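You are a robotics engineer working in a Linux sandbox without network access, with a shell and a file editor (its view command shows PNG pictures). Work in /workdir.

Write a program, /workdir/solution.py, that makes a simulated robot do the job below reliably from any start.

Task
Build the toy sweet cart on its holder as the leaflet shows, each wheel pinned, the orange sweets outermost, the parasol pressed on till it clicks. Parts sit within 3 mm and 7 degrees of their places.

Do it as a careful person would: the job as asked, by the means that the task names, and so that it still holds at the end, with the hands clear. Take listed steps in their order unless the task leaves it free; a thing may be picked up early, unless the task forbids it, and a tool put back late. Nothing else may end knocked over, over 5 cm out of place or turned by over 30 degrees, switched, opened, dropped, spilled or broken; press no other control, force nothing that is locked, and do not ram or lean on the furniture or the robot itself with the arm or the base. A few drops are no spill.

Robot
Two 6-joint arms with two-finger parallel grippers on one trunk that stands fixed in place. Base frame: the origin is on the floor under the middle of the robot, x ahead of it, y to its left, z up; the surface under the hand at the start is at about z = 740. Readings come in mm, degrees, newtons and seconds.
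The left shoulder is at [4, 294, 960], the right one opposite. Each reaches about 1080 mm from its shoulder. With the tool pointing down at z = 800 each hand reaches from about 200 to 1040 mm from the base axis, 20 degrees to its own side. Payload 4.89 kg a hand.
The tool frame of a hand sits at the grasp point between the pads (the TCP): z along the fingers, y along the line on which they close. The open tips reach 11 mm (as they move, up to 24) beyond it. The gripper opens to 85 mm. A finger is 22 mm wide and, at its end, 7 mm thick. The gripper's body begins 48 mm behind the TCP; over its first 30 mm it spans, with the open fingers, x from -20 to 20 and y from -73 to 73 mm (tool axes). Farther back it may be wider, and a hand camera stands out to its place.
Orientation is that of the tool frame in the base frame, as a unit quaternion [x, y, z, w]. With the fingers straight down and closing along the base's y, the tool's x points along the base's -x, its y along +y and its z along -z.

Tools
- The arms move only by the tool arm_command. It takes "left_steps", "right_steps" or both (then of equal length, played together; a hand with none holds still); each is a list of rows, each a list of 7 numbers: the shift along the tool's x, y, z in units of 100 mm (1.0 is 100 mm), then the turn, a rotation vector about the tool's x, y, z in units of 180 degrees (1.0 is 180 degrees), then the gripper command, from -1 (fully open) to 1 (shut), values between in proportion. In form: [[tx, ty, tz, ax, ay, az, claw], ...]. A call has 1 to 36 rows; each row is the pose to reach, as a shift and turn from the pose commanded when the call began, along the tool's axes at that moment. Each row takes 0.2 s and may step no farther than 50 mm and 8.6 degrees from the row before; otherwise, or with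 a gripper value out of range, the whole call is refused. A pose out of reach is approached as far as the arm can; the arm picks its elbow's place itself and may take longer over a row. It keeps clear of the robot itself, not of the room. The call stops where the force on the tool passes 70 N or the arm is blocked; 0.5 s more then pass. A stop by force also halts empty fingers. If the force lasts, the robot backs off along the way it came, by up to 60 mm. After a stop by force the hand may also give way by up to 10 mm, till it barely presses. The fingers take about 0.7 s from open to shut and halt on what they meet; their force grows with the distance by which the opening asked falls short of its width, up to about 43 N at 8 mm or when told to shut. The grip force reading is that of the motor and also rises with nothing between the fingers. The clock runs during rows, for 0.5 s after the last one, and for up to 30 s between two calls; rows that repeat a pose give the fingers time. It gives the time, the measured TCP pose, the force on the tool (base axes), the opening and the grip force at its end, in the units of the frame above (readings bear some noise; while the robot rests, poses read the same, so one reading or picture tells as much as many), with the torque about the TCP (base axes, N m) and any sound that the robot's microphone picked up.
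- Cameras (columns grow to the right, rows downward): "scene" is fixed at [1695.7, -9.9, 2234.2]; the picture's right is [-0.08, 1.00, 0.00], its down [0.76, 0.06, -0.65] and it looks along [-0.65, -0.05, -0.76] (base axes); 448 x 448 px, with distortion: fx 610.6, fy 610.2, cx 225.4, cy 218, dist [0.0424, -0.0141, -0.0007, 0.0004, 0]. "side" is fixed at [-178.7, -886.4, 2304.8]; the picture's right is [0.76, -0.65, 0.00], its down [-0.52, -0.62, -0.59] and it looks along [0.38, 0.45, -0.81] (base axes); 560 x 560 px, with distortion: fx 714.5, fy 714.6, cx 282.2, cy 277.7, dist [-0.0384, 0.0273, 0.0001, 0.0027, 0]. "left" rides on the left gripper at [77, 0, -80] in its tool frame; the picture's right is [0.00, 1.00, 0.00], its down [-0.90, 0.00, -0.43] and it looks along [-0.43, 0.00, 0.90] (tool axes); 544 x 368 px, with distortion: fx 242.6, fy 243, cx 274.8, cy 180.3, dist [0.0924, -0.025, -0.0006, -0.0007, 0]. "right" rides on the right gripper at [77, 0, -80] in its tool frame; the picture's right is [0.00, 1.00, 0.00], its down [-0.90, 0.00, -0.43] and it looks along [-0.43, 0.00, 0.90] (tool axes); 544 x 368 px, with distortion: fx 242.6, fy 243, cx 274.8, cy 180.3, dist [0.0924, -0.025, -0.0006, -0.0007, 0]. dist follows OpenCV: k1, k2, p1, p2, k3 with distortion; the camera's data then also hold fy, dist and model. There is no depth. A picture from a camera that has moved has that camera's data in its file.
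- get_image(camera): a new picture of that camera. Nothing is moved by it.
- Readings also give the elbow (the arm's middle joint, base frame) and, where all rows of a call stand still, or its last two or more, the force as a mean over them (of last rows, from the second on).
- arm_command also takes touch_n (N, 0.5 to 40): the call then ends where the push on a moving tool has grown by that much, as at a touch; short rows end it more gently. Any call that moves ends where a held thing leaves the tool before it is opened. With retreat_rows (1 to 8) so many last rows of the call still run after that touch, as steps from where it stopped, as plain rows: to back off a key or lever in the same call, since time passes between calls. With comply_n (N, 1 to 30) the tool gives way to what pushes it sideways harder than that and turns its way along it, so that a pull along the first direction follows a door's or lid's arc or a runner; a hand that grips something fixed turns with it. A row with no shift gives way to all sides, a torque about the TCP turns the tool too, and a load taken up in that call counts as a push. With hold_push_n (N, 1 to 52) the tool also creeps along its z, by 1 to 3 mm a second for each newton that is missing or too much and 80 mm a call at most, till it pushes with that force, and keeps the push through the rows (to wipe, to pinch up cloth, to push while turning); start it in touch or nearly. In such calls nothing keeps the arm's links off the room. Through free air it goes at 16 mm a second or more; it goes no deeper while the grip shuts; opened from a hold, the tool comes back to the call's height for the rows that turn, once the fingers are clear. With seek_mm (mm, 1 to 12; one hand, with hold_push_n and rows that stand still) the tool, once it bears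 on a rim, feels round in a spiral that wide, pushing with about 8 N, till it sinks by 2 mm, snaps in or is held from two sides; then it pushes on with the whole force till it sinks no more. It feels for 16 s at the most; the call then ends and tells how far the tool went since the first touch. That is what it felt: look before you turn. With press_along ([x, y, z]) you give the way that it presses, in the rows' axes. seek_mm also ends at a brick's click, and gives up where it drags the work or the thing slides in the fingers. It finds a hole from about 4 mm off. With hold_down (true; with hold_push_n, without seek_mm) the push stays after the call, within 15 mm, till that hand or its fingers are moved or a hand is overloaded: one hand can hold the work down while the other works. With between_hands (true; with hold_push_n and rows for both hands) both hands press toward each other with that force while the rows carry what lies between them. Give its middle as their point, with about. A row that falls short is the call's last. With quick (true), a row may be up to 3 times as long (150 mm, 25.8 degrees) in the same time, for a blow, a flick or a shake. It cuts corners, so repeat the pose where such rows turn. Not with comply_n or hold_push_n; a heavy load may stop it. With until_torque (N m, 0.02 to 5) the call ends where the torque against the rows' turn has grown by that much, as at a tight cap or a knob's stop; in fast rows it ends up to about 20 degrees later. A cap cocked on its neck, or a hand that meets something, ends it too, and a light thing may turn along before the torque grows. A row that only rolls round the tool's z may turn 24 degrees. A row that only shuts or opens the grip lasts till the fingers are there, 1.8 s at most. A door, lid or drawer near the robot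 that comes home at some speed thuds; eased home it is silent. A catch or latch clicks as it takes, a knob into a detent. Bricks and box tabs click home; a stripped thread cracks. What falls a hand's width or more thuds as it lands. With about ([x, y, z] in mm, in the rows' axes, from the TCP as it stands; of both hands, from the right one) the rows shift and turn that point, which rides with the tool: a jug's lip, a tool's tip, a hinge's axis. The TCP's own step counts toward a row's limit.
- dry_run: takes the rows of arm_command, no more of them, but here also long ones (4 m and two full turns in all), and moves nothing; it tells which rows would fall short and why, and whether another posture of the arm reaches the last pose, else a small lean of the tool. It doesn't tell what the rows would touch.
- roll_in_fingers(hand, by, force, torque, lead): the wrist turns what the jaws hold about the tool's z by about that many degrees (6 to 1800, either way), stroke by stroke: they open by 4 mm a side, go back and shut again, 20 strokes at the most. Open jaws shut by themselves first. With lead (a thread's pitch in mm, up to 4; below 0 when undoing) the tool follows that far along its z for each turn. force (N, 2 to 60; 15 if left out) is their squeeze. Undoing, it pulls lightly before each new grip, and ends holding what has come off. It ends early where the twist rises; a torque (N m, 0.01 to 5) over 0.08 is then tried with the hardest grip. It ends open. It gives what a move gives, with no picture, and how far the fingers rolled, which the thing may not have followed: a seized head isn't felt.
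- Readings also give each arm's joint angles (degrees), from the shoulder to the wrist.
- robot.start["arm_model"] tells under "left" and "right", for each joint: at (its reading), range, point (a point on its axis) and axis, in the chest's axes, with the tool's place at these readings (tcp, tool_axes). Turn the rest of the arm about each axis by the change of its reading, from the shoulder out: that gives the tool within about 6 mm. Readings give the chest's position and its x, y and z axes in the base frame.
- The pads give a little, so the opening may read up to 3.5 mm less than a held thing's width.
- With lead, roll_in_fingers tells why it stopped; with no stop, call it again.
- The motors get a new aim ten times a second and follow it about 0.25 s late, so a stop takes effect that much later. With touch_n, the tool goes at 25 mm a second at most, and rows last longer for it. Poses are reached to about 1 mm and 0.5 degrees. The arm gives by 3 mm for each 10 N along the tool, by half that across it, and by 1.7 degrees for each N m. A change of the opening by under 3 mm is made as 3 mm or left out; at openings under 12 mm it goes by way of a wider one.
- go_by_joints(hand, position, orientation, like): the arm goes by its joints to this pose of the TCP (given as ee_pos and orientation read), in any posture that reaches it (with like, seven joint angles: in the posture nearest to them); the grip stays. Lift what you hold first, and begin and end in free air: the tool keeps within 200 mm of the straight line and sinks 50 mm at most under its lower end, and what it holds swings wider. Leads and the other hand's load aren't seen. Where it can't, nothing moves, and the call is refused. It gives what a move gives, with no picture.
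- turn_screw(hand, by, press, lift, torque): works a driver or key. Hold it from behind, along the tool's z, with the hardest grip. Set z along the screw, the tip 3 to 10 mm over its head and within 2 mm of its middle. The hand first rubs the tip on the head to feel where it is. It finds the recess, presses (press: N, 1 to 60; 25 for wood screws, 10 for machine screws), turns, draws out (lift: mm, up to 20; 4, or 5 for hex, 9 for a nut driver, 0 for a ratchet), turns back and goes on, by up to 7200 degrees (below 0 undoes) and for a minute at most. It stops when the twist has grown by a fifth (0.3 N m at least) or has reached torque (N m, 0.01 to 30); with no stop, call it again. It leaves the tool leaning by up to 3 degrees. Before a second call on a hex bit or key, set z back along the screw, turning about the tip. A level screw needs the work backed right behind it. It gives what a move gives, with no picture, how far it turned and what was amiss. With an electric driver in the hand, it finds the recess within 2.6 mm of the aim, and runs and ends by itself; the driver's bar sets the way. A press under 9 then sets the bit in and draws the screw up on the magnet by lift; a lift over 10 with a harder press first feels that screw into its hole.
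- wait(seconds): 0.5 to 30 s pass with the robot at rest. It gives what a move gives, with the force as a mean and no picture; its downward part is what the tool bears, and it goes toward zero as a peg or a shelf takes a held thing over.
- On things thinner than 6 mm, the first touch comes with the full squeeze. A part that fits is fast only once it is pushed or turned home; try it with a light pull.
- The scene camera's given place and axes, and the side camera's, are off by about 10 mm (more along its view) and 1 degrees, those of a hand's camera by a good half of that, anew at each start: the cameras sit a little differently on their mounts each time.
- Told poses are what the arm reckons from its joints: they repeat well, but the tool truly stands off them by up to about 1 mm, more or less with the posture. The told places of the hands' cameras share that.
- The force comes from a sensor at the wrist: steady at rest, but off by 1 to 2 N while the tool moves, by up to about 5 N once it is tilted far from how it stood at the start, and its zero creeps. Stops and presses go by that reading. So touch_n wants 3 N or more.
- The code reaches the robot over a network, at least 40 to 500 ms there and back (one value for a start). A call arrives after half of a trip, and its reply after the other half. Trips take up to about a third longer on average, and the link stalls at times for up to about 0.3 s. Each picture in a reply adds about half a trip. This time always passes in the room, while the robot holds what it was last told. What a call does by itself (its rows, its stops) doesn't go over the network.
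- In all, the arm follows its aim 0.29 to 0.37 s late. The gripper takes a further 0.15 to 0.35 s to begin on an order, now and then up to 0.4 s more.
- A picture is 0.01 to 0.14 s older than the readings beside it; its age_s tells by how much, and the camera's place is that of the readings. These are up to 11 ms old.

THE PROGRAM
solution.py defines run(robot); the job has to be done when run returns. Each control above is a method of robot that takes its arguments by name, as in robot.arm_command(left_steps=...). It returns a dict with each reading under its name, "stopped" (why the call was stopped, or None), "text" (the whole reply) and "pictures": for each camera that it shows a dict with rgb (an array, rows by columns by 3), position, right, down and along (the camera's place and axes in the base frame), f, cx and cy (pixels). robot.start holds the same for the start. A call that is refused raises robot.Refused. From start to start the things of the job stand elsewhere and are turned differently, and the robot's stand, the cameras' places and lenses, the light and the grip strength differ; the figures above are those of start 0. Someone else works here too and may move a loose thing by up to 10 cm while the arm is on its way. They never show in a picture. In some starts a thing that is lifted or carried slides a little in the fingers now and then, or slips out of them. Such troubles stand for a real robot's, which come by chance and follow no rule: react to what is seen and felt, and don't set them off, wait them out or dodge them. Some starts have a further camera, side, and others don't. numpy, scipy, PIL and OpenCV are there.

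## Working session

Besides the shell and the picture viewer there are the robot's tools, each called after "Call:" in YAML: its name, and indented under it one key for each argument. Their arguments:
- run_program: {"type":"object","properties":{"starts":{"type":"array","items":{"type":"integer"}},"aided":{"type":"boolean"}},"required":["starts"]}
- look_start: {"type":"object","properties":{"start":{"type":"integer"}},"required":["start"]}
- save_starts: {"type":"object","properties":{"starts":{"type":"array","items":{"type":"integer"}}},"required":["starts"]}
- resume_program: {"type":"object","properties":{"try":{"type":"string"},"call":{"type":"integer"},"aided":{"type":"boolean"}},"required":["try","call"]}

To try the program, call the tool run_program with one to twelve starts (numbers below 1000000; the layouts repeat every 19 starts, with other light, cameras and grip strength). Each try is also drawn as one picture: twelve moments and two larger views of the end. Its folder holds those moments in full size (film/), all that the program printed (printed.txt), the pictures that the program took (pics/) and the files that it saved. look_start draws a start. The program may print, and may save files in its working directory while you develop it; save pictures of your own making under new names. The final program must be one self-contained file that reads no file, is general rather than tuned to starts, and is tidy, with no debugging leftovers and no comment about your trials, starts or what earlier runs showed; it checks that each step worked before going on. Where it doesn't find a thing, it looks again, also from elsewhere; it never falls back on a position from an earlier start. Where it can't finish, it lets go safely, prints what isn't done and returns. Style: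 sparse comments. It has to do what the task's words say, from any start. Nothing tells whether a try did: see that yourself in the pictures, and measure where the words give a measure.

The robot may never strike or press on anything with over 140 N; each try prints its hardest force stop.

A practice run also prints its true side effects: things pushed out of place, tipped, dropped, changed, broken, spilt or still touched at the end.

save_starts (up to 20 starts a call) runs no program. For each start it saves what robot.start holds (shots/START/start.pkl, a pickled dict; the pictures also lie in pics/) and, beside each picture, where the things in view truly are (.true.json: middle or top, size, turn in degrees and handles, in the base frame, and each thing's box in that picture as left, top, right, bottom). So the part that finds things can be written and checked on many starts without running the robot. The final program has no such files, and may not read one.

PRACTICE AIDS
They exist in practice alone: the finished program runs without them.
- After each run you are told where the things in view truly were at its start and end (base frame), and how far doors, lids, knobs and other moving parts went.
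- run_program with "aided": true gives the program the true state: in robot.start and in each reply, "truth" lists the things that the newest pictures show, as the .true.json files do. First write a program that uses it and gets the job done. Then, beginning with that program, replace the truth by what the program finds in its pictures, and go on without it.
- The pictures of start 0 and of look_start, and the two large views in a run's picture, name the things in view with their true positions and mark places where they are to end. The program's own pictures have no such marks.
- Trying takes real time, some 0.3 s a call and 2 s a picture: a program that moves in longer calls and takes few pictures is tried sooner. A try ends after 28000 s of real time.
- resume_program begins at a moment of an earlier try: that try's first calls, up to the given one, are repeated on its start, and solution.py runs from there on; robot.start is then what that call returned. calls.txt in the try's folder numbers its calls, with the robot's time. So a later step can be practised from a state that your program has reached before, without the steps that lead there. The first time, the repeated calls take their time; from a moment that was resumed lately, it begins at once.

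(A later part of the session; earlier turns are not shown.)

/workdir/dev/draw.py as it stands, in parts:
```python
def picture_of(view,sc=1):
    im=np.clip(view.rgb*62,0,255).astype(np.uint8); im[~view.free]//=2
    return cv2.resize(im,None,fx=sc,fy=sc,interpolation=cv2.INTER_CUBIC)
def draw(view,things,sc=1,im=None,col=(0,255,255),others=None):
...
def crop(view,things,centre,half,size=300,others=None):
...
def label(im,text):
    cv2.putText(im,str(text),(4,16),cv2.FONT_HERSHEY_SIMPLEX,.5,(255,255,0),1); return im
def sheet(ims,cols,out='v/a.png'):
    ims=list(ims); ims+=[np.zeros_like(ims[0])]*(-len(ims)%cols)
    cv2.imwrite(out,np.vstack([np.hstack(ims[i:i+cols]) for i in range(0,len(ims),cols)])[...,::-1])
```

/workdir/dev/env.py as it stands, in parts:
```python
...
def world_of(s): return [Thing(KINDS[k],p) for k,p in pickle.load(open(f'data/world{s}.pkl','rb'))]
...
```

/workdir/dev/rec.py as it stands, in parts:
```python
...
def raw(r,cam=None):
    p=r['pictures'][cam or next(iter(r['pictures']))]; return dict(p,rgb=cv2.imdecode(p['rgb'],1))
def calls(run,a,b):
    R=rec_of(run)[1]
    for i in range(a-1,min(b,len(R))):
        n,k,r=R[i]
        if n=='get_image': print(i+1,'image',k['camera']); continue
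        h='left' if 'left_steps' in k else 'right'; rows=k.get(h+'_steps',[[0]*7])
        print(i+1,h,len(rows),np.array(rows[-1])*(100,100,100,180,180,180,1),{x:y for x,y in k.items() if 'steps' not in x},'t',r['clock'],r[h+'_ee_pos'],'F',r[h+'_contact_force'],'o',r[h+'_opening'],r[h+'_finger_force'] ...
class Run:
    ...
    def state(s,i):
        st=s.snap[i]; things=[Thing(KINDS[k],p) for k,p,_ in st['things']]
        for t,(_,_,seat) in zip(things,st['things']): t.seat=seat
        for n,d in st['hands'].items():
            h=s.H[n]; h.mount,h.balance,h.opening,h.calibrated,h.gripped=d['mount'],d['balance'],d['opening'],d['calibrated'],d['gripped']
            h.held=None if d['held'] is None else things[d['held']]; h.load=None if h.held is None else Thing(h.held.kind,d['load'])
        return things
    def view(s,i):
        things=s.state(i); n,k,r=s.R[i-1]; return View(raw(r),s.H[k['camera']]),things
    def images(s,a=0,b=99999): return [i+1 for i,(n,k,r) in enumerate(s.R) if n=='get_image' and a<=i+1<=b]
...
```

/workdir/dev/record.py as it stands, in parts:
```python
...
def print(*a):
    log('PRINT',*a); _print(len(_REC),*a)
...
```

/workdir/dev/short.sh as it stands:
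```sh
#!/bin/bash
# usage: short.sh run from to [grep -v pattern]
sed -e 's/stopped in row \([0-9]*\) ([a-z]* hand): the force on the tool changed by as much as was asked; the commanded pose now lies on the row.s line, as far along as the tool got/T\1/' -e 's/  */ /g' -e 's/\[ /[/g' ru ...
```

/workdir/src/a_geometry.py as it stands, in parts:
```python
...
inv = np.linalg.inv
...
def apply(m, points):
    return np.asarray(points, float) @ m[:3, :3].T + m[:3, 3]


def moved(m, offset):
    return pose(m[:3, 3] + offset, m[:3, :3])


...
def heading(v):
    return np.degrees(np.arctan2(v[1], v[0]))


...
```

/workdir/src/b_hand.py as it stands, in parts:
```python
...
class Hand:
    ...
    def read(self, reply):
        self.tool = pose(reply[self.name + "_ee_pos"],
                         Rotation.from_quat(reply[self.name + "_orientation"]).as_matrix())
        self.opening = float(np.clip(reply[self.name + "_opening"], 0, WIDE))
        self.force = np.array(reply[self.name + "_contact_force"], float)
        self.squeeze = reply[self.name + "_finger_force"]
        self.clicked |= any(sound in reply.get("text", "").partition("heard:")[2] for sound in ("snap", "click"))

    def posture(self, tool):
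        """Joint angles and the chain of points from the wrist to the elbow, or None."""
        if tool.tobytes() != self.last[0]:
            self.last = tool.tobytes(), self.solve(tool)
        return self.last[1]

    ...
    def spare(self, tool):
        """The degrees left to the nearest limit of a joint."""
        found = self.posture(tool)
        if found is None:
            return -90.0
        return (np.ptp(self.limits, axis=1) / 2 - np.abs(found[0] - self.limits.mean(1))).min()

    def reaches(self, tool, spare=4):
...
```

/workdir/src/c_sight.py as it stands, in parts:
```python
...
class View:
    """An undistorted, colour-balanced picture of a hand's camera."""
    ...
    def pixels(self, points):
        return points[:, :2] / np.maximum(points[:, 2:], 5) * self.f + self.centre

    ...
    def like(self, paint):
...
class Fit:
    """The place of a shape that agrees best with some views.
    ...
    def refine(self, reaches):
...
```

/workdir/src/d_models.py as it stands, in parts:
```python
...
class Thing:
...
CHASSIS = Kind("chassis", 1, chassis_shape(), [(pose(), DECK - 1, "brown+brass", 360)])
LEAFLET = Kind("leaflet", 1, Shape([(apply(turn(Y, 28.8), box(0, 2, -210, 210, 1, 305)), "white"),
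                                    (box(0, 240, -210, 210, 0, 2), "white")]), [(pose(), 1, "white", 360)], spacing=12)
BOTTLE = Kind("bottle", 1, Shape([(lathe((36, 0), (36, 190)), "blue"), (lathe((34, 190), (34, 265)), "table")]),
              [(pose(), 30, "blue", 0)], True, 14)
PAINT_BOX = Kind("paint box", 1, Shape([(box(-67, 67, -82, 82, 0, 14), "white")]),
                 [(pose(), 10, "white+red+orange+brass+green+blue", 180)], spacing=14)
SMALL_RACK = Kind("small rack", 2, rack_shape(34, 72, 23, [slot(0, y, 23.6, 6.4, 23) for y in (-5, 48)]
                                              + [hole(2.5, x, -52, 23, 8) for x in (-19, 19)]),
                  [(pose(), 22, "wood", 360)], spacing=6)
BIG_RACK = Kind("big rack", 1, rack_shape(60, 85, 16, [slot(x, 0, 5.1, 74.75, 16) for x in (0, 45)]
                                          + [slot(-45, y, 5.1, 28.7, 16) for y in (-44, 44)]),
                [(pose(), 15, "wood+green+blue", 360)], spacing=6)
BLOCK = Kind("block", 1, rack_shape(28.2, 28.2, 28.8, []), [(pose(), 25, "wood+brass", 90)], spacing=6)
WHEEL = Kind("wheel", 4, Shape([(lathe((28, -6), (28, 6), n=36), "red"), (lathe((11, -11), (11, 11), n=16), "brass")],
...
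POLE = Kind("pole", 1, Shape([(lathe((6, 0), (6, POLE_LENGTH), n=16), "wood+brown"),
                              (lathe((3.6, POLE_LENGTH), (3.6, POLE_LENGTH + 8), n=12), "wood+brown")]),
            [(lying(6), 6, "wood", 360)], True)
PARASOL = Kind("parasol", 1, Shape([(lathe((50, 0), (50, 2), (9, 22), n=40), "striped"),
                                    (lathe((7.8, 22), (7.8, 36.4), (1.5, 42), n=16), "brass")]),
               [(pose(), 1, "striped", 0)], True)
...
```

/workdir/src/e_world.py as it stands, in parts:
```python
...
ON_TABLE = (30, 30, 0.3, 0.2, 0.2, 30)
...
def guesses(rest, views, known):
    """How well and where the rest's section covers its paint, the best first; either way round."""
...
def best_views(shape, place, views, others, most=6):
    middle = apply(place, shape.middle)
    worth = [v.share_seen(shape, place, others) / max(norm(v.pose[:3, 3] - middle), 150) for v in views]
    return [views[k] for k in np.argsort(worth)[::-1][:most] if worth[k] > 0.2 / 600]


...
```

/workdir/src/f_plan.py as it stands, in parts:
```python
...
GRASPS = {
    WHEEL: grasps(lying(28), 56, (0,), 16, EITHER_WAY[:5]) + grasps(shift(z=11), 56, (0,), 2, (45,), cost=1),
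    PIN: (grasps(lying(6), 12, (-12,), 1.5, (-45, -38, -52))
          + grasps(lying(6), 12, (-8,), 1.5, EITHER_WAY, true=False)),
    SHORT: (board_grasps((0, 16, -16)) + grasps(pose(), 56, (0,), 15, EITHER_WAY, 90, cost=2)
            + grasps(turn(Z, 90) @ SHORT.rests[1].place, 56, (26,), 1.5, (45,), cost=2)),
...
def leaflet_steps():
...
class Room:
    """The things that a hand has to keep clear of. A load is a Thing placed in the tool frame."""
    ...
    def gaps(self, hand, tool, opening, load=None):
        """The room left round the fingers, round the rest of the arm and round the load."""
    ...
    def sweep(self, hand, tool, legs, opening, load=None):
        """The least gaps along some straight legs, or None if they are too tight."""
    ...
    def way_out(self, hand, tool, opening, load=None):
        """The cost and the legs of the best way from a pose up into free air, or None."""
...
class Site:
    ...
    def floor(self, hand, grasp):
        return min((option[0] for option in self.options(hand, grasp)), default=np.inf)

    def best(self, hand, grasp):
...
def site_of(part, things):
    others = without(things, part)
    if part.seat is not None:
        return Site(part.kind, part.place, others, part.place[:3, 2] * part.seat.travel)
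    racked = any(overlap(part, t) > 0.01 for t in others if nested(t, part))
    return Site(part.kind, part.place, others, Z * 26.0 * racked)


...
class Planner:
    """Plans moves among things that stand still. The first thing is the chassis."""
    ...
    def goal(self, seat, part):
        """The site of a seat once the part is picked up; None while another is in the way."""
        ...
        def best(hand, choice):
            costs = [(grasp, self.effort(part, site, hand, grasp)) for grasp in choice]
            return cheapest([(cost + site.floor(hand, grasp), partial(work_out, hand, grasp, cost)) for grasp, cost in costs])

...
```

View /workdir/runs/010_start21/film.png

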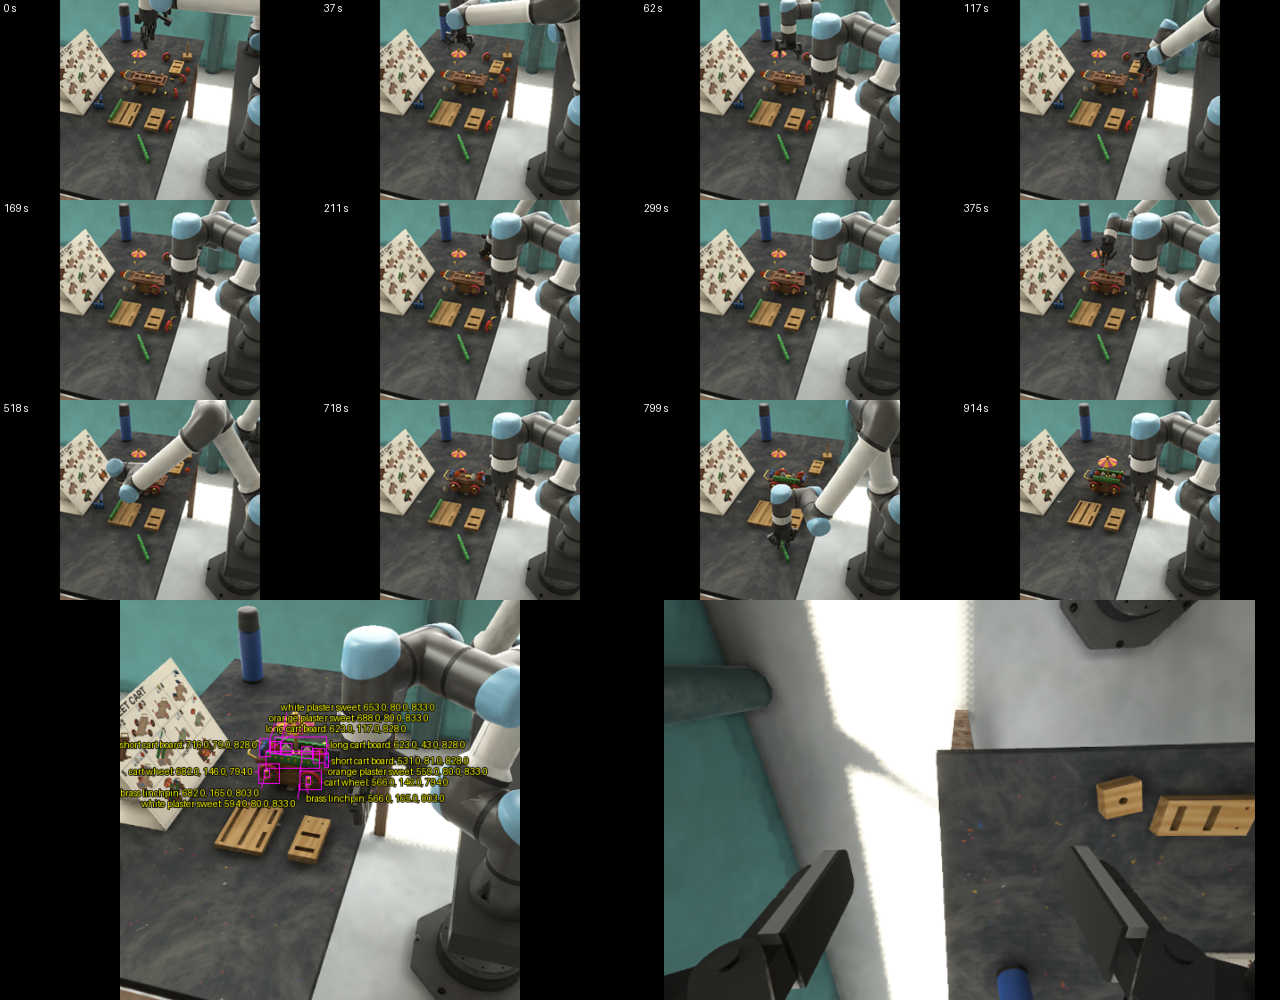

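```bash
cd /workdir; dev/short.sh 010_start22 500 530 | head -20; dev/short.sh 010_start23 515 530;  dev/short.sh 010_start23 0 45; dev/short.sh 010_start23 205 240
```

```text
501 load [0.18 -0.75 -0.01 0.53 -0.11 0.11] 0.24 42
501 slid [0.86 -1.16 -0. 0.44 -3.48 -0.03] 0.3 40
501 chassis [0.64 -0.67 -0.24 -0.01 0.1 0.1 ] 0.89 596
501 line [-0.1 -0.83 -0.58 0.02 0.2 -0. ]
503 poke 0 0 True 5.21 [0.4 -0.3 1.3] [2.21 -0.03 -4.74 0.09 -0.2 0.1 ]
505 poke 1 0 True 5.71 [0.3 -1.1 0.9] [1.07 -0.03 -5.69 -0.14 0.15 0.06]
507 poke -1 0 True 5.51 [0.7 -1. 1.9] [2.31 -0.13 -5.02 0.15 -0.07 -0.23]
509 poke 2 0 True 6.21 [0.3 -0.6 1.3] [0.68 0.27 -6.37 0.13 -0.07 -0.12]
511 poke -2 0 True 5.11 [0.3 -0.2 0.8] [3.12 -0.33 -4.3 -0.07 -0.09 0.31]
513 poke 0 1 True 5.91 [0.3 -0.7 1.2] [2.82 1.48 -5.25 -0.19 0.38 -0.29]
515 poke 0 -1 True 0.11 [-0.4 -1. 1. ] [-0.11 -1.68 -0.17 0.18 -0.07 0.24]
518 chassis [0.3 -0.38 -0.17 0. 0.07 0.2 ] 0.89 548
518 seated orange sweet [0.5 0.56 -0.21 -0.93 0.87 -0. ] 0.64 54
518 MOVE long board left seat [175. 253. 16.] [0.04 36.94 71.93] 0 0
518 PRINT The long board: no free way.
518 MOVE long board left seat [175. 253. 16.] [0.04 36.94 71.93] 0 0
518 PRINT The long board: no free way.
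518 MOVE long board left seat [175. 253. 16.] [0.04 36.94 71.93] 20 20
518 PRINT The long board: no free way.
518 MOVE long board left seat [175. 253. 16.] [0.04 36.94 71.93] 20 20
525 PRINT Stopped: no way to fit a pole
526 PRINT Not done: the pole at [0. 0.] on the cart.
526 PRINT Not done: the parasol at [0. 0.] on the cart.
21 cal (([0.52, 0.74, 3.05, -0.05, 1.03, -0.72, 4.38, 6.6 , 0.18, -0.05, 0.04, 1.18]), (0.29442994696905855), (0.884980039280837), 7) [625.14 -69.88 740.18]
206 load [0.54 0.44 -0.01 -0.24 -0.24 0.04] 0.42 19
206 slid [3.13 -0.88 -0. -0.09 -3.96 -0.13] 0.43 26
206 chassis [1.3 -0.72 0.21 -0.11 -0.01 -0.22] 0.9 936
206 line [-0.47 -1.39 -0.11 -0.07 -0.02 -0. ]
208 poke 0 0 True 0.02 [-0.1 -0.4 1.2] [0.17 -0.08 0.15 -0.05 0.05 -0.08]
211 chassis [1.22 -0.7 0.05 -0.11 -0.05 -0.18] 0.87 851
211 seated pin [-0.18 -0.82 0.18 -0.59 -0.93 0.01] 0.6 43
211 MOVE pin right aside [-50. -84. 7.] [-180. 60. 6.26] 55 55
218 take [-0.39 0.4 -0.36 0.01 0.01 0.29] 0.84 69
220 grip 24.1 0.1 [-0.21 0.78 0.05 -0.23 -0.09 -0.26] [-1.2 -1.4 0.6]
220 PRINT The pin: it isn't in the fingers.
230 found pin [572.45 -147.8 745.62] 1.0902636044864185
230 MOVE pin right aside [-52. -78. 6.] [-180. -100. 6.26] 65 65
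235 take [0.03 0.81 0.08 -0.02 -0.02 -1.31] 0.92 62
237 grip 11.9 18.7 [-0.12 0.02 -0.44 0.13 -0.03 0.11] [-0.9 -3.3 2.3]
```

```bash
cd /workdir; export OMP_NUM_THREADS=1 OPENBLAS_NUM_THREADS=1; awk '$1+0>21 && $1+0<40' runs/010_start23/log.txt | cut -c1-300 | head -20; cat > /tmp/a.py <<'E'
exec(open('/workdir/dev/rec.py').read())
r=Run('010_start23'); th=r.state(525)
for t in th: print(t.kind.name,t.centre-th[0].place[:3,3],t.seat,t.place[:3,2])
print(th[0].place)
steps=leaflet_steps(); seats=sum(steps,[])
for t in th:
    if t.seat is not None: t.seat=seats[t.seat]; t.seat.part=t
H=list(r.H.values())
P=Planner(H,th); pole=[t for t in th if t.kind is POLE][0]
site=site_of(pole,th); goal=P.goal(steps[5][0],pole); print(goal)
for h in H:
    for g in GRASPS[POLE]:
        print(h.name,g.true,site.floor(h,g),goal and goal.floor(h,g), site.best(h,g), goal and goal.best(h,g))
r=Run('010_start22'); th=r.state(518)
calls('010_start22',515,518)
for n,h in r.H.items():
    h.read(r.R[516][2]); h.aim=h.tool
    R=Room(th); print(n,h.tool,h.posture(h.tool)[0],h.spare(h.tool),h.reaches(h.tool),R.gaps(h,h.tool,h.opening), R.way_out(h,h.tool,h.opening))
E
python3 /tmp/a.py
```

```text
chassis [16.08  0.06 46.49] None [ 0. -0.  1.]
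leaflet [372.71 -15.46 134.74] None [0.01 0.   1.  ]
bottle [ 329.13 -532.44  132.73] None [-0. -0.  1.]
paint box [355.61 517.99   6.22] None [0.03 0.01 1.  ]
big rack [ 50.49 259.54   8.54] None [-0.  0.  1.]
small rack [-131.63  196.92   11.6 ] None [0. 0. 1.]
small rack [-109.92 -245.21   11.77] None [0. 0. 1.]
parasol [  88.11 -402.25   21.17] None [-0.    0.01  1.  ]
wheel [ 58.26 -66.1   54.96] 2 [ 0. -1. -0.]
wheel [-58.2   66.1   55.04] 1 [-0.  1.  0.]
wheel [-57.73 -66.5   55.03] 0 [ 0. -1. -0.]
wheel [57.8  66.5  54.97] 3 [-0.  1.  0.]
long board [  0.18 -37.    88.  ] 14 [ 0. -0.  1.]
long board [-0.08 37.   88.  ] 15 [ 0. -0.  1.]
short board [92.05  0.32 87.94] 9 [ 0. -0.  1.]
short board [-91.95  -0.32  88.05] 8 [ 0. -0.  1.]
orange sweet [-63.94  -0.22  93.19] 12 [ 0. -0.  1.]
orange sweet [64.06  0.22 93.11] 13 [ 0. -0.  1.]
white sweet [30.06  0.1  93.13] 11 [ 0. -0.  1.]
pin [ 58.34 -85.3   62.81] 6 [ 0. -0.  1.]
pin [-58.26  85.3   62.89] 5 [ 0. -0.  1.]
pin [-57.66 -85.7   62.88] 4 [ 0. -0.  1.]
pin [57.74 85.7  62.82] 7 [ 0. -0.  1.]
white sweet [-29.94  -0.11  93.17] 10 [ 0. -0.  1.]
[[  1.    -0.     0.   624.49]
 [  0.     1.    -0.   -69.55]
 [ -0.     0.     1.   739.74]
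 [  0.     0.     0.     1.  ]]Traceback (most recent call last):
  File "/tmp/a.py", line 9, in <module>
    P=Planner(H,th); pole=[t for t in th if t.kind is POLE][0]
                          ~~~~~~~~~~~~~~~~~~~~~~~~~~~~~~~~~^^^
IndexError: list index out of range
```

```bash
cd /workdir; export OMP_NUM_THREADS=1 OPENBLAS_NUM_THREADS=1; sed -n 1,20p runs/010_start23/log.txt | cut -c1-250; cat > /tmp/a.py <<'E'
exec(open('/workdir/dev/rec.py').read())
for s in range(19):
    W=world_of(s); c=W[0].place[:3,3]
    print(s,c.round(),[(t.kind.name,(t.centre-c).round()) for t in W if t.kind in (BLOCK,POLE,PARASOL,BOTTLE)])
r=Run('010_start23'); ims=r.images(0,60); print(ims)
out=[]
for i in ims:
    v,th=r.view(i) if i in r.snap else (None,None)
    if v is None: continue
    out.append(label(cv2.resize(picture_of(v),None,fx=.55,fy=.55,interpolation=cv2.INTER_AREA),i))
sheet(out,5)
E
python3 /tmp/a.py
```

```text
21 cal (([ 0.52,  0.74,  3.05, -0.05,  1.03, -0.72,  4.38,  6.6 ,  0.18, -0.05,  0.04,  1.18]), (0.29442994696905855), (0.884980039280837), 7) [625.14 -69.88 740.18]
48 cal (([ 2.02,  2.38, -0.83, -0.42, -0.02,  0.21, -0.65,  0.33, -0.26,  0.  ,  0.03,  0.28]), (0.30335195355920347), (0.9390476946446252), 7) [624.49 -69.55 739.74]
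54 leaflet [((1.04), ([997.2, -85. , 874.5]))]
54 bottle [((0.67), ([ 953.6, -602. ,  872.5]))]
54 paint box [((0.86), ([980.1, 448.4, 746. ]))]
54 big rack [((1.29), ([675. , 190. , 748.3]))]
54 small rack [((1.26), ([492.9, 127.4, 751.3])), ((1.24), ([ 514.6, -314.8,  751.5]))]
54 block []
54 parasol [((0.86), ([ 712.6, -471.8,  760.9]))]
54 pole []
54 wheel [((1.16), ([ 645.3, -252.9,  767.7])), ((1.12), ([473.5,  -8.8, 767.5])), ((1.09), ([ 432.2, -307.6,  768. ])), ((1.02), ([551.1, 171.2, 751.2]))]
54 long board [((1.07), ([627.9,  37.1, 755.7])), ((1.01), ([676.4, 369.6, 756.6]))]
54 short board [((1.04), ([807.3,  39.8, 756.4])), ((1.03), ([852.9, 177.6, 756. ]))]
54 orange sweet [((1.18), ([ 495.1, -101.3,  761.5])), ((1.17), ([ 765.5, -243.6,  761.9]))]
54 white sweet [((1.27), ([803.5, -61.1, 761.6]))]
54 pin [((1.12), ([ 575. , -153.4,  746.5])), ((1.08), ([ 475.8, -205.5,  746.3])), ((1.01), ([568.9, 287. , 746.6])), ((0.79), ([ 585.7, -406.9,  745.8]))]
54 MOVE long board left aside [  3. 107.  16.] [-180.    460.      0.26] 0 0
60 take [ 0.43 -0.13  0.38  0.05  0.04 -0.22] 0.77 144
62 grip 8.6 28.3 [-0.29 -0.15  0.47 -0.11  0.14  0.15] [-0.2  0.6  0.3]
66 load [-0.67 -0.03  0.08 -0.11  0.33  0.25] 0.93 87
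0 [575. -70. 740.] [('bottle', array([ 334., -539.,  132.])), ('block', array([ -81., -412.,   15.])), ('parasol', array([ 225., -283.,   22.])), ('pole', array([ -81., -413.,   68.]))]
1 [575.  80. 740.] [('bottle', array([ 334., -540.,  133.])), ('block', array([-101., -375.,   14.])), ('parasol', array([  48., -441.,   22.])), ('pole', array([-100., -375.,   67.]))]
2 [625.  81. 740.] [('bottle', array([ 333., -539.,  133.])), ('block', array([-148., -394.,   14.])), ('parasol', array([ 181., -364.,   21.])), ('pole', array([-148., -394.,   68.]))]
3 [725.  81. 740.] [('bottle', array([ 341., -545.,  132.])), ('block', array([  -8., -272.,   15.])), ('parasol', array([ 187., -372.,   22.])), ('pole', array([  -8., -272.,   68.]))]
4 [626. -70. 740.] [('bottle', array([ 342., -549.,  132.])), ('block', array([ -79., -433.,   15.])), ('parasol', array([  88., -404.,   22.])), ('pole', array([ -78., -434.,   68.]))]
5 [575. -70. 740.] [('bottle', array([ 334., -539.,  133.])), ('block', array([ -62., -430.,   14.])), ('parasol', array([ 101., -360.,   22.])), ('pole', array([ -61., -431.,   68.]))]
6 [576. -20. 740.] [('bottle', array([ 335., -542.,  132.])), ('block', array([ -20., -288.,   14.])), ('parasol', array([ 183., -305.,   22.])), ('pole', array([ -20., -288.,   67.]))]
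7 [625. -20. 740.] [('bottle', array([ 338., -548.,  133.])), ('block', array([-106., -387.,   14.])), ('parasol', array([  93., -422.,   22.])), ('pole', array([-106., -387.,   67.]))]
8 [675. 130. 740.] [('bottle', array([ 334., -540.,  132.])), ('block', array([-174., -389.,   15.])), ('parasol', array([ 127., -360.,   22.])), ('pole', array([-174., -390.,   68.]))]
9 [725.  81. 741.] [('bottle', array([ 338., -542.,  132.])), ('block', array([-130., -391.,   14.])), ('parasol', array([ 113., -424.,   22.])), ('pole', array([-129., -392.,   68.]))]
10 [725.  30. 741.] [('bottle', array([ 341., -546.,  132.])), ('block', array([   5., -358.,   15.])), ('parasol', array([ 216., -332.,   22.])), ('pole', array([   5., -359.,   68.]))]
11 [625. -20. 740.] [('bottle', array([ 339., -548.,  132.])), ('block', array([ -78., -365.,   14.])), ('parasol', array([  40., -364.,   21.])), ('pole', array([ -77., -365.,   68.]))]
12 [725. -20. 740.] [('bottle', array([ 341., -552.,  132.])), ('block', array([  17., -366.,   14.])), ('parasol', array([ 225., -344.,   22.])), ('pole', array([  17., -366.,   67.]))]
13 [575. -70. 740.] [('bottle', array([ 333., -538.,  132.])), ('block', array([ -84., -391.,   14.])), ('parasol', array([  82., -295.,   22.])), ('pole', array([ -84., -392.,   67.]))]
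14 [574.  31. 740.] [('bottle', array([ 336., -542.,  132.])), ('block', array([  31., -419.,   15.])), ('parasol', array([ 166., -429.,   22.])), ('pole', array([  32., -419.,   68.]))]
15 [725. -19. 740.] [('bottle', array([ 355., -576.,  132.])), ('block', array([  30., -340.,   14.])), ('parasol', array([ 186., -361.,   21.])), ('pole', array([  29., -341.,   67.]))]
16 [675.  79. 740.] [('bottle', array([ 338., -545.,  133.])), ('block', array([ -99., -379.,   15.])), ('parasol', array([ 126., -378.,   22.])), ('pole', array([ -99., -379.,   68.]))]
17 [575.  30. 740.] [('bottle', array([ 338., -542.,  133.])), ('block', array([ -75., -408.,   14.])), ('parasol', array([  66., -341.,   22.])), ('pole', array([ -73., -408.,   68.]))]
18 [626. -21. 740.] [('bottle', array([ 339., -549.,  133.])), ('block', array([ -16., -417.,   15.])), ('parasol', array([ 149., -397.,   22.])), ('pole', array([ -17., -417.,   68.]))]
[3, 5, 7, 9, 11, 13, 15, 17, 19, 21, 23, 25, 27, 30, 32, 34, 36, 38, 40, 42, 44, 46, 48, 50, 52, 54, 60]
```

View /workdir/v/a.png

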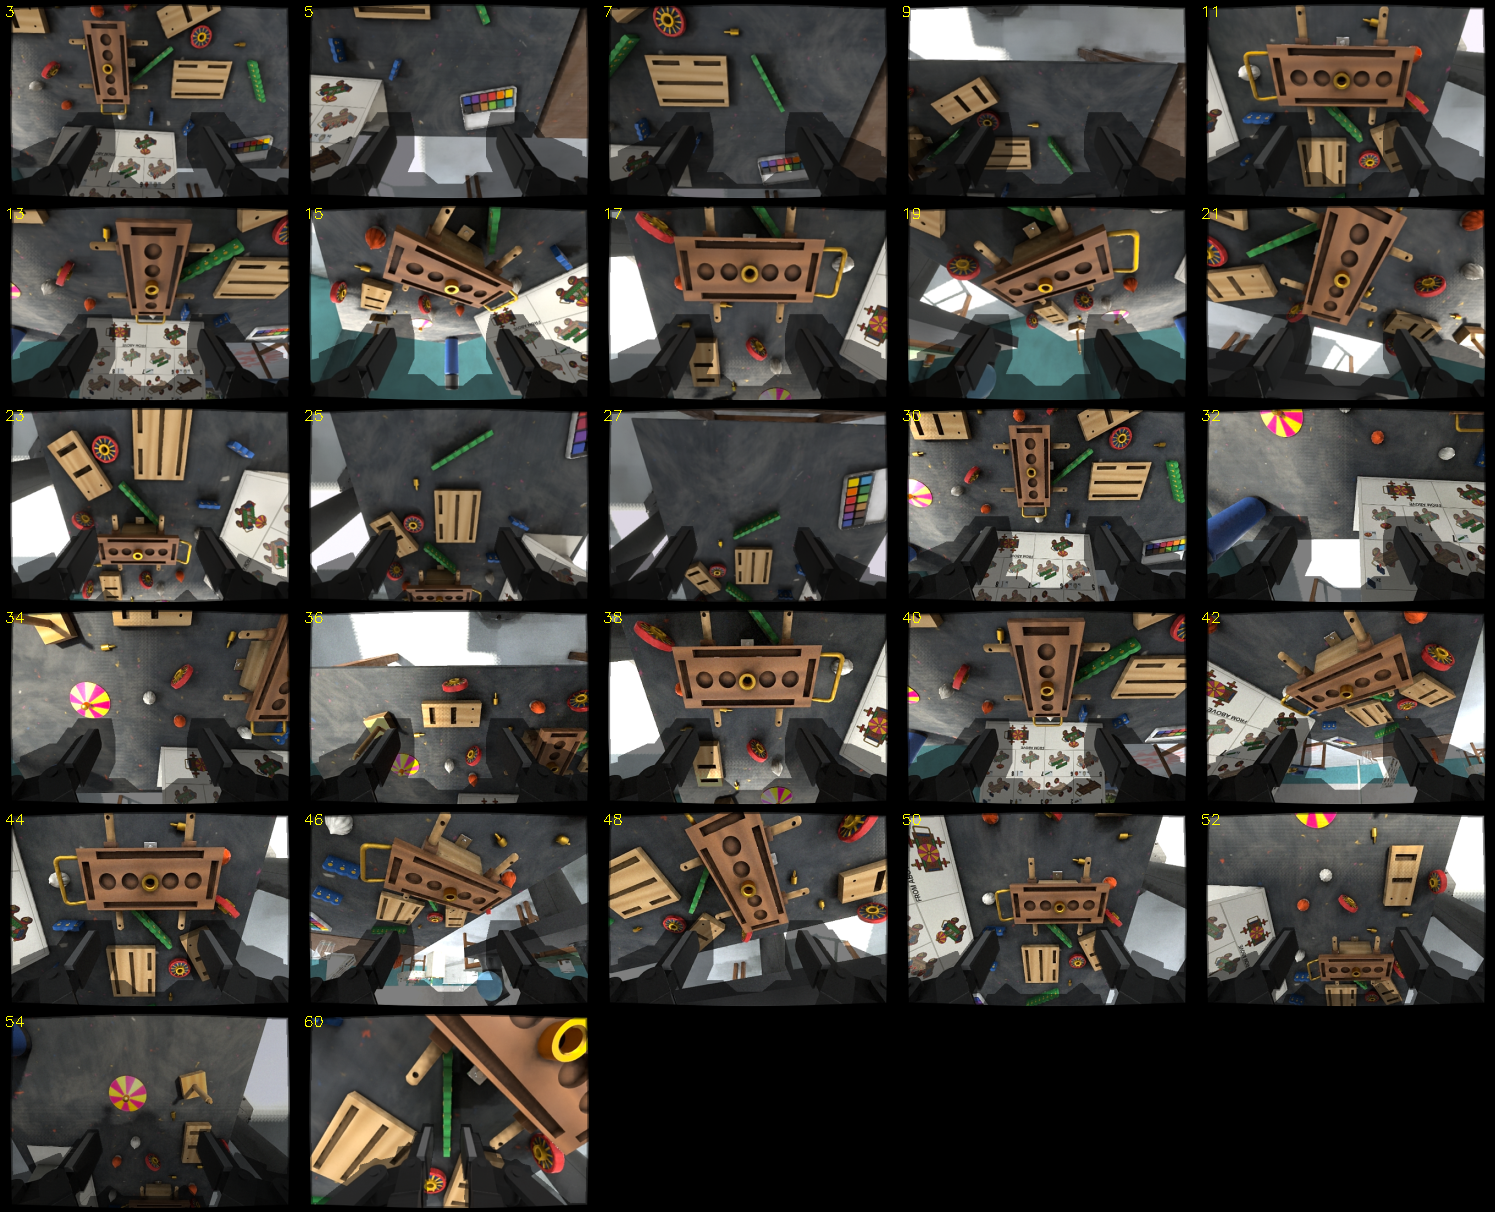

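```bash
cd /workdir; export OMP_NUM_THREADS=1 OPENBLAS_NUM_THREADS=1; cat dev/t_find.py; cat > /tmp/a.py <<'E'
exec(open('/workdir/dev/rec.py').read())
r=Run('010_start23'); ims=r.images(0,54)
th=r.state(60); V=[]
for i in ims:
    n,k,rep=r.R[i-1]; h=r.H[k['camera']]; h.opening=85; V.append(View(raw(rep),h)); V[-1].i=i
known=[t for t in th if t.kind in (CHASSIS,LEAFLET,BOTTLE,PAINT_BOX,BIG_RACK,SMALL_RACK)]
W=world_of(4); b=[t for t in W if t.kind is BLOCK][0]; p=[t for t in W if t.kind is POLE][0]; print(b.place,p.place)
for pair in itertools.islice(guesses(BLOCK.rests[0],V,known),8):
    cover,place=pair[0]
    bv=best_views(BLOCK.shape,place,V,known)
    fit=Fit(BLOCK.shape,place,bv,ON_TABLE,(4,3),others=known); s=fit.score; fit.refine((2,1.5))
    print(cover,place[:3,3],heading(place[:3,0]),[v.i for v in bv],s,fit.score,fit.seen,fit.change)
bv=best_views(BLOCK.shape,b.place,V,known)
fit=Fit(BLOCK.shape,b.place,bv,ON_TABLE,(4,3,2,1.5),others=known);print(fit.score,fit.seen,fit.change)
out=[label(crop(v,[Thing(BLOCK,fit.place),p],b.centre+25*Z,75),v.i) for v in bv]
for v in bv:
    q=apply(inv(v.pose),b.centre+25*Z); c=v.pixels(q[None])[0]; w=75/q[2]*v.f; sc=150/w
    A=np.array([[sc,0,150-c[0]*sc],[0,sc,150-c[1]*sc]]); out.append(np.repeat(cv2.warpAffine((v.like('wood+brass')*255).astype(np.uint8),A,(300,300))[...,None],3,2))
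sheet(out,len(bv))
E
python3 /tmp/a.py
```

```text
exec(open('/workdir/dev/env.py').read())
res={}
for s in eval(sys.argv[1]):
    H,V,cart=loaded(s); known=[cart]; T=true_parts(s); t0=time.time(); line=[]
    for kind in FIXTURES+PARTS:
        t=time.time(); f=search(kind,V,known,kind.count+1,least=.25)
        txt=[]
        for th in f:
            d=min([norm(c-th.centre) for k,c,y in T if k is kind],default=-1)
            txt.append('%.2f'%th.score+('' if d<3 else '(!%d)'%d))
        line.append(kind.name.replace(' ','')[:6]+' '+' '.join(txt[:kind.count])+' |'+' '.join(x[:4] for x in txt[kind.count:]))
        known+=f[:kind.count]
    print(s,len(T),'; '.join(line),round(time.time()-t0,1))
    pickle.dump([(t.kind.name,t.place) for t in known],open(f'data/world{s}.pkl','wb'))
if len(sys.argv)>2: sheet([label(draw(V[i],known),i) for i in eval(sys.argv[2])],3)
[[   0.97   -0.26   -0.    546.56]
 [   0.26    0.97    0.   -502.42]
 [   0.     -0.      1.    740.21]
 [   0.      0.      0.      1.  ]] [[   0.9    -0.43   -0.    547.2 ]
 [   0.43    0.9     0.   -503.56]
 [  -0.     -0.      1.    747.96]
 [   0.      0.      0.      1.  ]]
0.5499230623245239 [702. 232. 740.] 0.0 [7, 25, 11, 40, 13, 23] 0.37854848891086534 0.43160065115156526 739 [ 1.99 -4.57 -0.13 -0.02  0.03 -0.23]
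0.5489150285720825 [642. 234. 740.] 0.0 [7, 25, 9, 48, 11, 3] 0.267476477802574 0.39776432587324306 855 [-0.62 -4.88 -1.31 -0.17  0.11  1.33]
0.5359530448913574 [704. 138. 740.] 0.0 [23, 48, 44, 7, 11, 40] 0.2803672626944193 0.3763503390365633 805 [ 0.17 -1.3  -0.35 -0.    0.1   0.34]
0.5183723568916321 [640. 138. 740.] 0.0 [23, 7, 44, 48, 40, 13] 0.31555775906462846 0.35237405916718606 968 [ 1.48 -1.56 -0.49 -0.06  0.13  0.79]
0.5120896100997925 [ 548. -490.  740.] 14.150628549503205 [54, 34, 21, 15, 19, 36] 0.2735113820239639 0.3659726152335535 810 [-4.16 -1.68  0.44  0.08 -0.07 -2.01]
0.4753355085849762 [642. 168. 740.] 0.0 [23, 7, 40, 44, 48, 13] 0.29839432667902843 0.32436279669915946 1020 [-0.92 -1.14 -0.42 -0.03  0.18 -0.15]
0.474861741065979 [704. 168. 740.] 0.0 [23, 7, 44, 25, 11, 40] 0.2817440013626882 0.33667036439026476 779 [-0.19 -1.34 -0.41 -0.04  0.1   0.38]
0.46706581115722656 [704. 198. 740.] 0.0 [23, 7, 25, 44, 11, 40] 0.28533974839808335 0.33344536085681425 772 [-0.23  0.68 -0.18 -0.01  0.02 -0.4 ]
0.6764987996060923 800 [-0.87  0.68 -0.11  0.   -0.02 -0.18]
```

View /workdir/v/a.png

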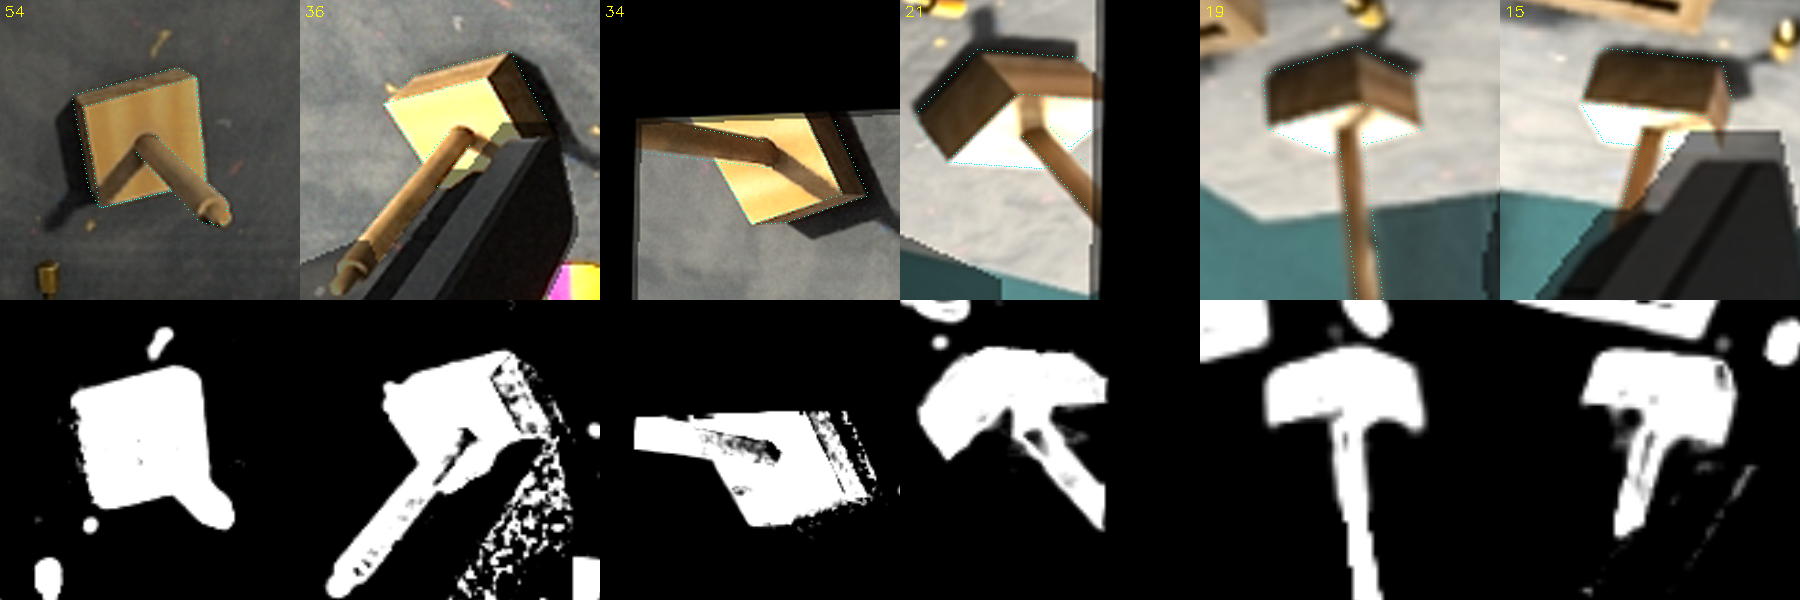

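```bash
cd /workdir; export OMP_NUM_THREADS=1 OPENBLAS_NUM_THREADS=1; cat > /tmp/a.py <<'E'
exec(open('/workdir/dev/rec.py').read())
r=Run('010_start22'); th=r.state(518)
calls('010_start22',515,518)
for n,h in r.H.items():
    h.read(r.R[516][2]); h.aim=h.tool
    R=Room(th); print(n,h.tool,h.posture(h.tool)[0],h.spare(h.tool),h.reaches(h.tool),R.gaps(h,h.tool,h.opening), R.way_out(h,h.tool,h.opening))
    for z in (930,990,1060): 
        p=moved(h.tool,Z*max(z-h.tool[2,3],0)); print(z,h.spare(p),R.gaps(h,p,h.opening),R.sweep(h,h.tool,[p[:3,3]-h.tool[:3,3]],h.opening))
E
python3 /tmp/a.py;  dev/short.sh 010_start26 70 160; dev/short.sh 010_start26 505 535;  dev/short.sh 010_start24 160 190
```

```text
515 left 7 [-4.43  0.03 12.11 -0.04  0.02  0.04  0.38] {'touch_n': 5} t 967.1 [792.0, 78.9, 846.3] F [-1.3, -0.7, 0.9] o 29.7 19.9 stopped in row 7 (left hand): the force on the tool changed  []
516 left 2 [-0.   -0.    0.   -0.   -0.   -0.    0.11] {} t 968.6 [792.0, 78.9, 846.3] F [-1.2, -0.2, 0.3] o 38.0 0.1  []
517 left 7 [  6.97   0.17 -48.77  -0.    -0.    -0.     0.11] {} t 970.8 [802.2, 79.4, 894.2] F [-0.6, 0.4, -0.8] o 38.0 0.0  []
518 image left
left [[ -0.94  -0.    -0.34 802.2 ]
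 [ -0.     1.     0.    79.4 ]
 [  0.34   0.    -0.94 894.2 ]
 [  0.     0.     0.     1.  ]] [13.84 70.54 11.61 62.47 85.47 13.17] 3.606318625823903 False [0. 0. 0.] None
930 -90.0 [0. 0. 0.] None
990 -90.0 [0. 0. 0.] None
1060 -90.0 [0. 0. 0.] None
right [[  -1.     0.    -0.   350.2]
 [   0.     1.     0.  -580.2]
 [   0.     0.    -1.  1089.1]
 [   0.     0.     0.     1. ]] [-52.79 -26.24 117.64  91.15  89.95 -52.68] 46.35652390968531 True [32. 32. 32.] (np.float64(0.0), [array([ 0.13, -0.26, 65.  ]), array([ 0.,  0., 20.])])
930 46.35652390968531 [32. 32. 32.] [32. 32. 32.]
990 46.35652390968531 [32. 32. 32.] [32. 32. 32.]
1060 46.35652390968531 [32. 32. 32.] [32. 32. 32.]
72 down [0.5 0.54 -0.01 0.02 -0. -9.17] 0.08 139
81 found wheel [420.21 -37.74 767.92] 0.970302911107434
81 MOVE pin left aside [75. 74. 6.] [180. 140. 5.64] 45 2
87 take [-0.71 -0.12 0.28 0.01 0.04 0.86] 0.87 70
89 grip 26.5 0.0 [-0.59 0.06 0.14 0.05 0.18 -0.25] [0.2 0.7 0.5]
89 PRINT The pin: it isn't in the fingers.
98 found pin [698.2 56.58 746.53] 1.0976416495155101
98 MOVE pin left aside [73. 75. 6.] [180. 140. 5.64] 46 19
103 take [-0.69 -0.09 0.29 -0.01 0.02 0.24] 0.88 71
105 grip 26.5 0.0 [-0.11 -0.19 -0.44 -0.04 -0.22 0.21] [0. 0.5 0.5]
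105 PRINT The pin: it isn't in the fingers.
114 found pin [697.53 57.98 746.38] 1.08389027528619
114 MOVE pin left aside [73. 77. 6.] [180. 140. 5.64] 54 12
119 take [-0.12 -0.67 0.11 -0.01 -0.04 -0.51] 0.92 67
121 grip 29.2 16.7 [-0.09 0.02 0.99 -0.13 0.06 -0.14] [1.1 0.9 3.2]
122 PRINT The pin: the hand was stopped.
131 found pin [700.54 55.17 746.28] 1.1445398617411136
131 MOVE pin left aside [76. 74. 6.] [180. 140. 5.64] 45 2
136 take [-0.8 -0.07 0.18 0.01 0.05 -0.19] 0.9 70
138 grip 26.5 0.0 [0.2 -0.15 0.69 0.2 -0.01 -0. ] [0.2 0.7 0. ]
138 PRINT The pin: it isn't in the fingers.
147 found pin [742.88 108.44 746.62] 1.1565053497978253
147 MOVE wheel left seat [-161. 61. 28.] [-57.87 66.3 55.13] 25 25
153 take [0.79 -1.11 0.05 0.04 0.04 2.51] 0.75 98
155 grip 55.8 18.2 [0.84 -0.35 0.21 -0.1 -0.07 0.13] [0.8 -0.8 0.3]
159 load [0.01 -0.08 0.01 -0.03 -0.5 -0.05] 0.56 103
159 slid [-0.05 -0.1 0. -0.02 -0.64 -0.11] 0.58 103
506 poke 1 0 True 4.19 [-1.1 0.2 0.8] [-0.46 0.19 -4.18 -0.04 -0.04 -0.11]
508 poke -1 0 True 2.89 [-0.2 -0.3 -1. ] [0.46 0.08 -2.9 -0.04 0.07 0.24]
509 push 8 True 0.39 [-0.3 -0.5 1.1] [0.41 -0.22 -0.4 -0.04 0.07 0.24]
512 chassis [1.7 -0.83 0.12 -0.1 -0.1 -0.21] 0.63 505
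512 seated long board [-0.08 0.14 0.93 0.44 1.04 -0.07] 0.87 145
512 MOVE long board left seat [124. 8. 16.] [0.01 -37.09 71.85] 40 40
517 take [0.52 -0.14 -0.07 0.1 0.09 -0.02] 0.78 117
519 grip 9.0 21.9 [-0.19 -0.01 -0.31 -0.07 0.25 -0. ] [1.2 -1.1 0.6]
520 PRINT The long board: the hand was stopped.
528 found long board [780.36 7.7 756.54] 1.0194495124365963
528 MOVE long board left seat [155. 26. 16.] [0.01 -37.09 71.85] 20 20
534 take [0.51 -0.17 0.21 -0.02 -0.05 0.1 ] 0.8 135
160 take [0.15 0.38 0.1 0.13 0.14 -0.08] 0.77 122
162 grip 55.6 18.0 [0.17 -0.37 0.48 -0.06 -0.08 -0.05] [-0.8 0.6 0.4]
166 load [0.83 0.03 0.04 0.06 -0.57 0.16] 0.65 106
166 slid [0.84 -0.06 0.02 0.04 -0.67 0.06] 0.65 105
168 load [0.82 0.01 0.04 0.08 -0.74 0.22] 0.65 105
168 slid [0.82 -0.01 0.03 0.1 -0.8 0.17] 0.65 106
168 chassis [-0.99 1.45 -0.29 -0.15 0.13 0.56] 0.8 633
168 line [-0.32 -0.37 1.13 0.98 -0.32 -0. ]
170 poke 0 0 False -2.48 [1.4 3.4 -0.8] [2.19 -0.33 1.19 -0.05 0.02 -0.18]
173 chassis [0.02 -0.27 -0.03 -0.09 0.04 -0. ] 0.83 1024
173 seated wheel [-0.3 0.1 -0.02 0.2 1.09 0. ] 0.83 92
173 MOVE pin left seat [-147. 424. 6.] [-58.06 85.45 61.01] 52 38
174 PRINT The pin: no free way.
174 MOVE pin left seat [-147. 424. 6.] [-58.06 85.45 61.01] 45 45
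180 take [-0.38 0.8 -0.24 -0.01 -0.01 -2.2 ] 0.44 45
182 grip 12.0 18.0 [0.12 -0.51 0.7 -0.19 0.14 0.05] [-0.2 1. 0.6]
187 load [-0.36 0.2 0. -0.29 0.09 -0.01] 0.59 19
187 slid [-0.37 0.3 0. -0.29 0.66 0.02] 0.61 19
189 load [-0.24 0.43 0. -0.26 0.08 0.05] 0.52 19
189 slid [3.41 0.11 -0. 0.08 -6.42 0.04] 0.49 26
189 chassis [0.05 -0.03 -0.19 -0.06 0.08 -0.03] 0.9 943
189 line [-0.79 -0.19 -0.14 0.19 0.02 0. ]
```

```bash
cd /workdir; export OMP_NUM_THREADS=1 OPENBLAS_NUM_THREADS=1; cat > /tmp/a.py <<'E'
exec(open('/workdir/dev/rec.py').read())
calls('010_start26',120,124);calls('010_start26',518,522)
r=Run('010_start26')
print(r.R[121][2]['text'][:700]); print(r.R[519][2]['text'][:700])
out=[]
for i in (87,119,136,517):
    v,th=r.view(i); out.append(label(draw(v,th),i))
sheet(out,2)
E
python3 /tmp/a.py
```

```text
120 left 8 [ 0.39 -0.53 62.53 -0.38  0.08  0.33 -0.11] {'touch_n': 7} t 278.9 [702.0, 69.0, 768.9] F [0.9, 0.0, 0.5] o 47.2 0.1  []
121 left 2 [0.   0.   0.   0.   0.   0.   0.38] {} t 280.4 [702.5, 69.7, 769.8] F [1.1, 0.9, 3.2] o 29.2 16.7  []
122 left 13 [  64.84  -13.52 -113.97    0.      0.     -0.      0.38] {} t 281.8 [715.0, 90.9, 787.8] F [0.2, -0.1, 0.0] o 22.6 0.0 stopped in row 5 (left hand): the held thing left the tool;  []
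123 left 2 [-0.   -0.   -0.   -0.    0.    0.   -0.11] {} t 283.2 [715.2, 91.5, 788.1] F [0.7, -0.2, 0.1] o 47.6 0.1  []
124 left 10 [  49.98  -10.65 -102.7    -0.      0.      0.     -1.  ] {} t 286.0 [742.0, 136.0, 889.7] F [0.5, -0.2, 0.0] o 85.0 0.1  []
518 left 8 [-0.02 -0.45 61.92 -0.1  -0.2  -0.05  0.41] {'touch_n': 7} t 1028.3 [757.8, 40.1, 780.9] F [1.2, -0.9, 0.5] o 25.4 0.1  []
519 left 2 [-0.    0.    0.    0.    0.    0.    0.87] {} t 1030.1 [757.9, 40.2, 781.0] F [1.2, -1.1, 0.6] o 9.0 21.9  []
520 left 14 [ 52.6  -26.6  -98.02   0.    -0.    -0.     0.87] {} t 1032.7 [788.4, 58.2, 837.7] F [1.0, -1.5, 0.4] o 5.1 0.2 stopped in row 11 (left hand): the held thing left the tool; []
521 left 2 [-0.    0.    0.    0.   -0.    0.    0.41] {} t 1034.5 [788.4, 58.1, 837.6] F [1.1, -1.4, 0.1] o 25.4 0.1  []
522 left 7 [ 12.82   0.03 -80.35  -0.     0.     0.    -1.  ] {} t 1036.7 [795.1, 99.5, 907.4] F [1.1, -1.0, 0.0] o 85.0 0.1  []
clock: 281.8
left_ee_pos: [715.0, 90.9, 787.8]
left_orientation: [-0.356, 0.819, -0.262, -0.367]
left_contact_force: [0.2, -0.1, 0.0]
left_ft_torque: [0.08, 0.0, -0.04]
left_opening: 22.6
left_finger_force: 0.0
left_joint angles: [2.1, 55.3, 0.0, 68.0, 90.2, 45.2, 35.1]
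left_elbow: [408.9, 399.9, 1202.1]
right_ee_pos: [349.6, -580.4, 1089.6]
right_orientation: [0.001, 1.0, 0.003, 0.0]
right_contact_force: [0.2, -0.2, 0.6]
right_ft_torque: [0.03, 0.03, -0.01]
right_opening: 85.0
right_finger_force: 0.2
right_joint angles: [-52.9, -26.3, 0.0, 117.6, 91.1, 89.9, -52.9]
right_elbow: [-47.9, -265.8, 1341.0]
left joints allow a turn about the tool's z of: [210.0, -140.0]
chest position: [-0.1, 0.1
clock: 1032.7
left_ee_pos: [788.4, 58.2, 837.7]
left_orientation: [-0.61, 0.715, -0.221, -0.26]
left_contact_force: [1.0, -1.5, 0.4]
left_ft_torque: [0.24, 0.11, -0.13]
left_opening: 5.1
left_finger_force: 0.2
left_joint angles: [5.6, 51.2, 0.0, 69.0, 117.3, 50.2, 85.6]
left_elbow: [389.0, 380.9, 1226.0]
right_ee_pos: [349.3, -579.9, 1090.6]
right_orientation: [-0.001, 1.0, 0.0, -0.003]
right_contact_force: [-0.6, -0.1, 0.5]
right_ft_torque: [0.02, -0.09, -0.03]
right_opening: 38.2
right_finger_force: 0.2
right_joint angles: [-52.6, -26.3, 0.0, 117.5, 91.0, 90.2, -52.7]
right_elbow: [-49.1, -266.0, 1341.0]
left joints allow a turn about the tool's z of: [260.0, -90.0]
chest position: [-0.2, 
```

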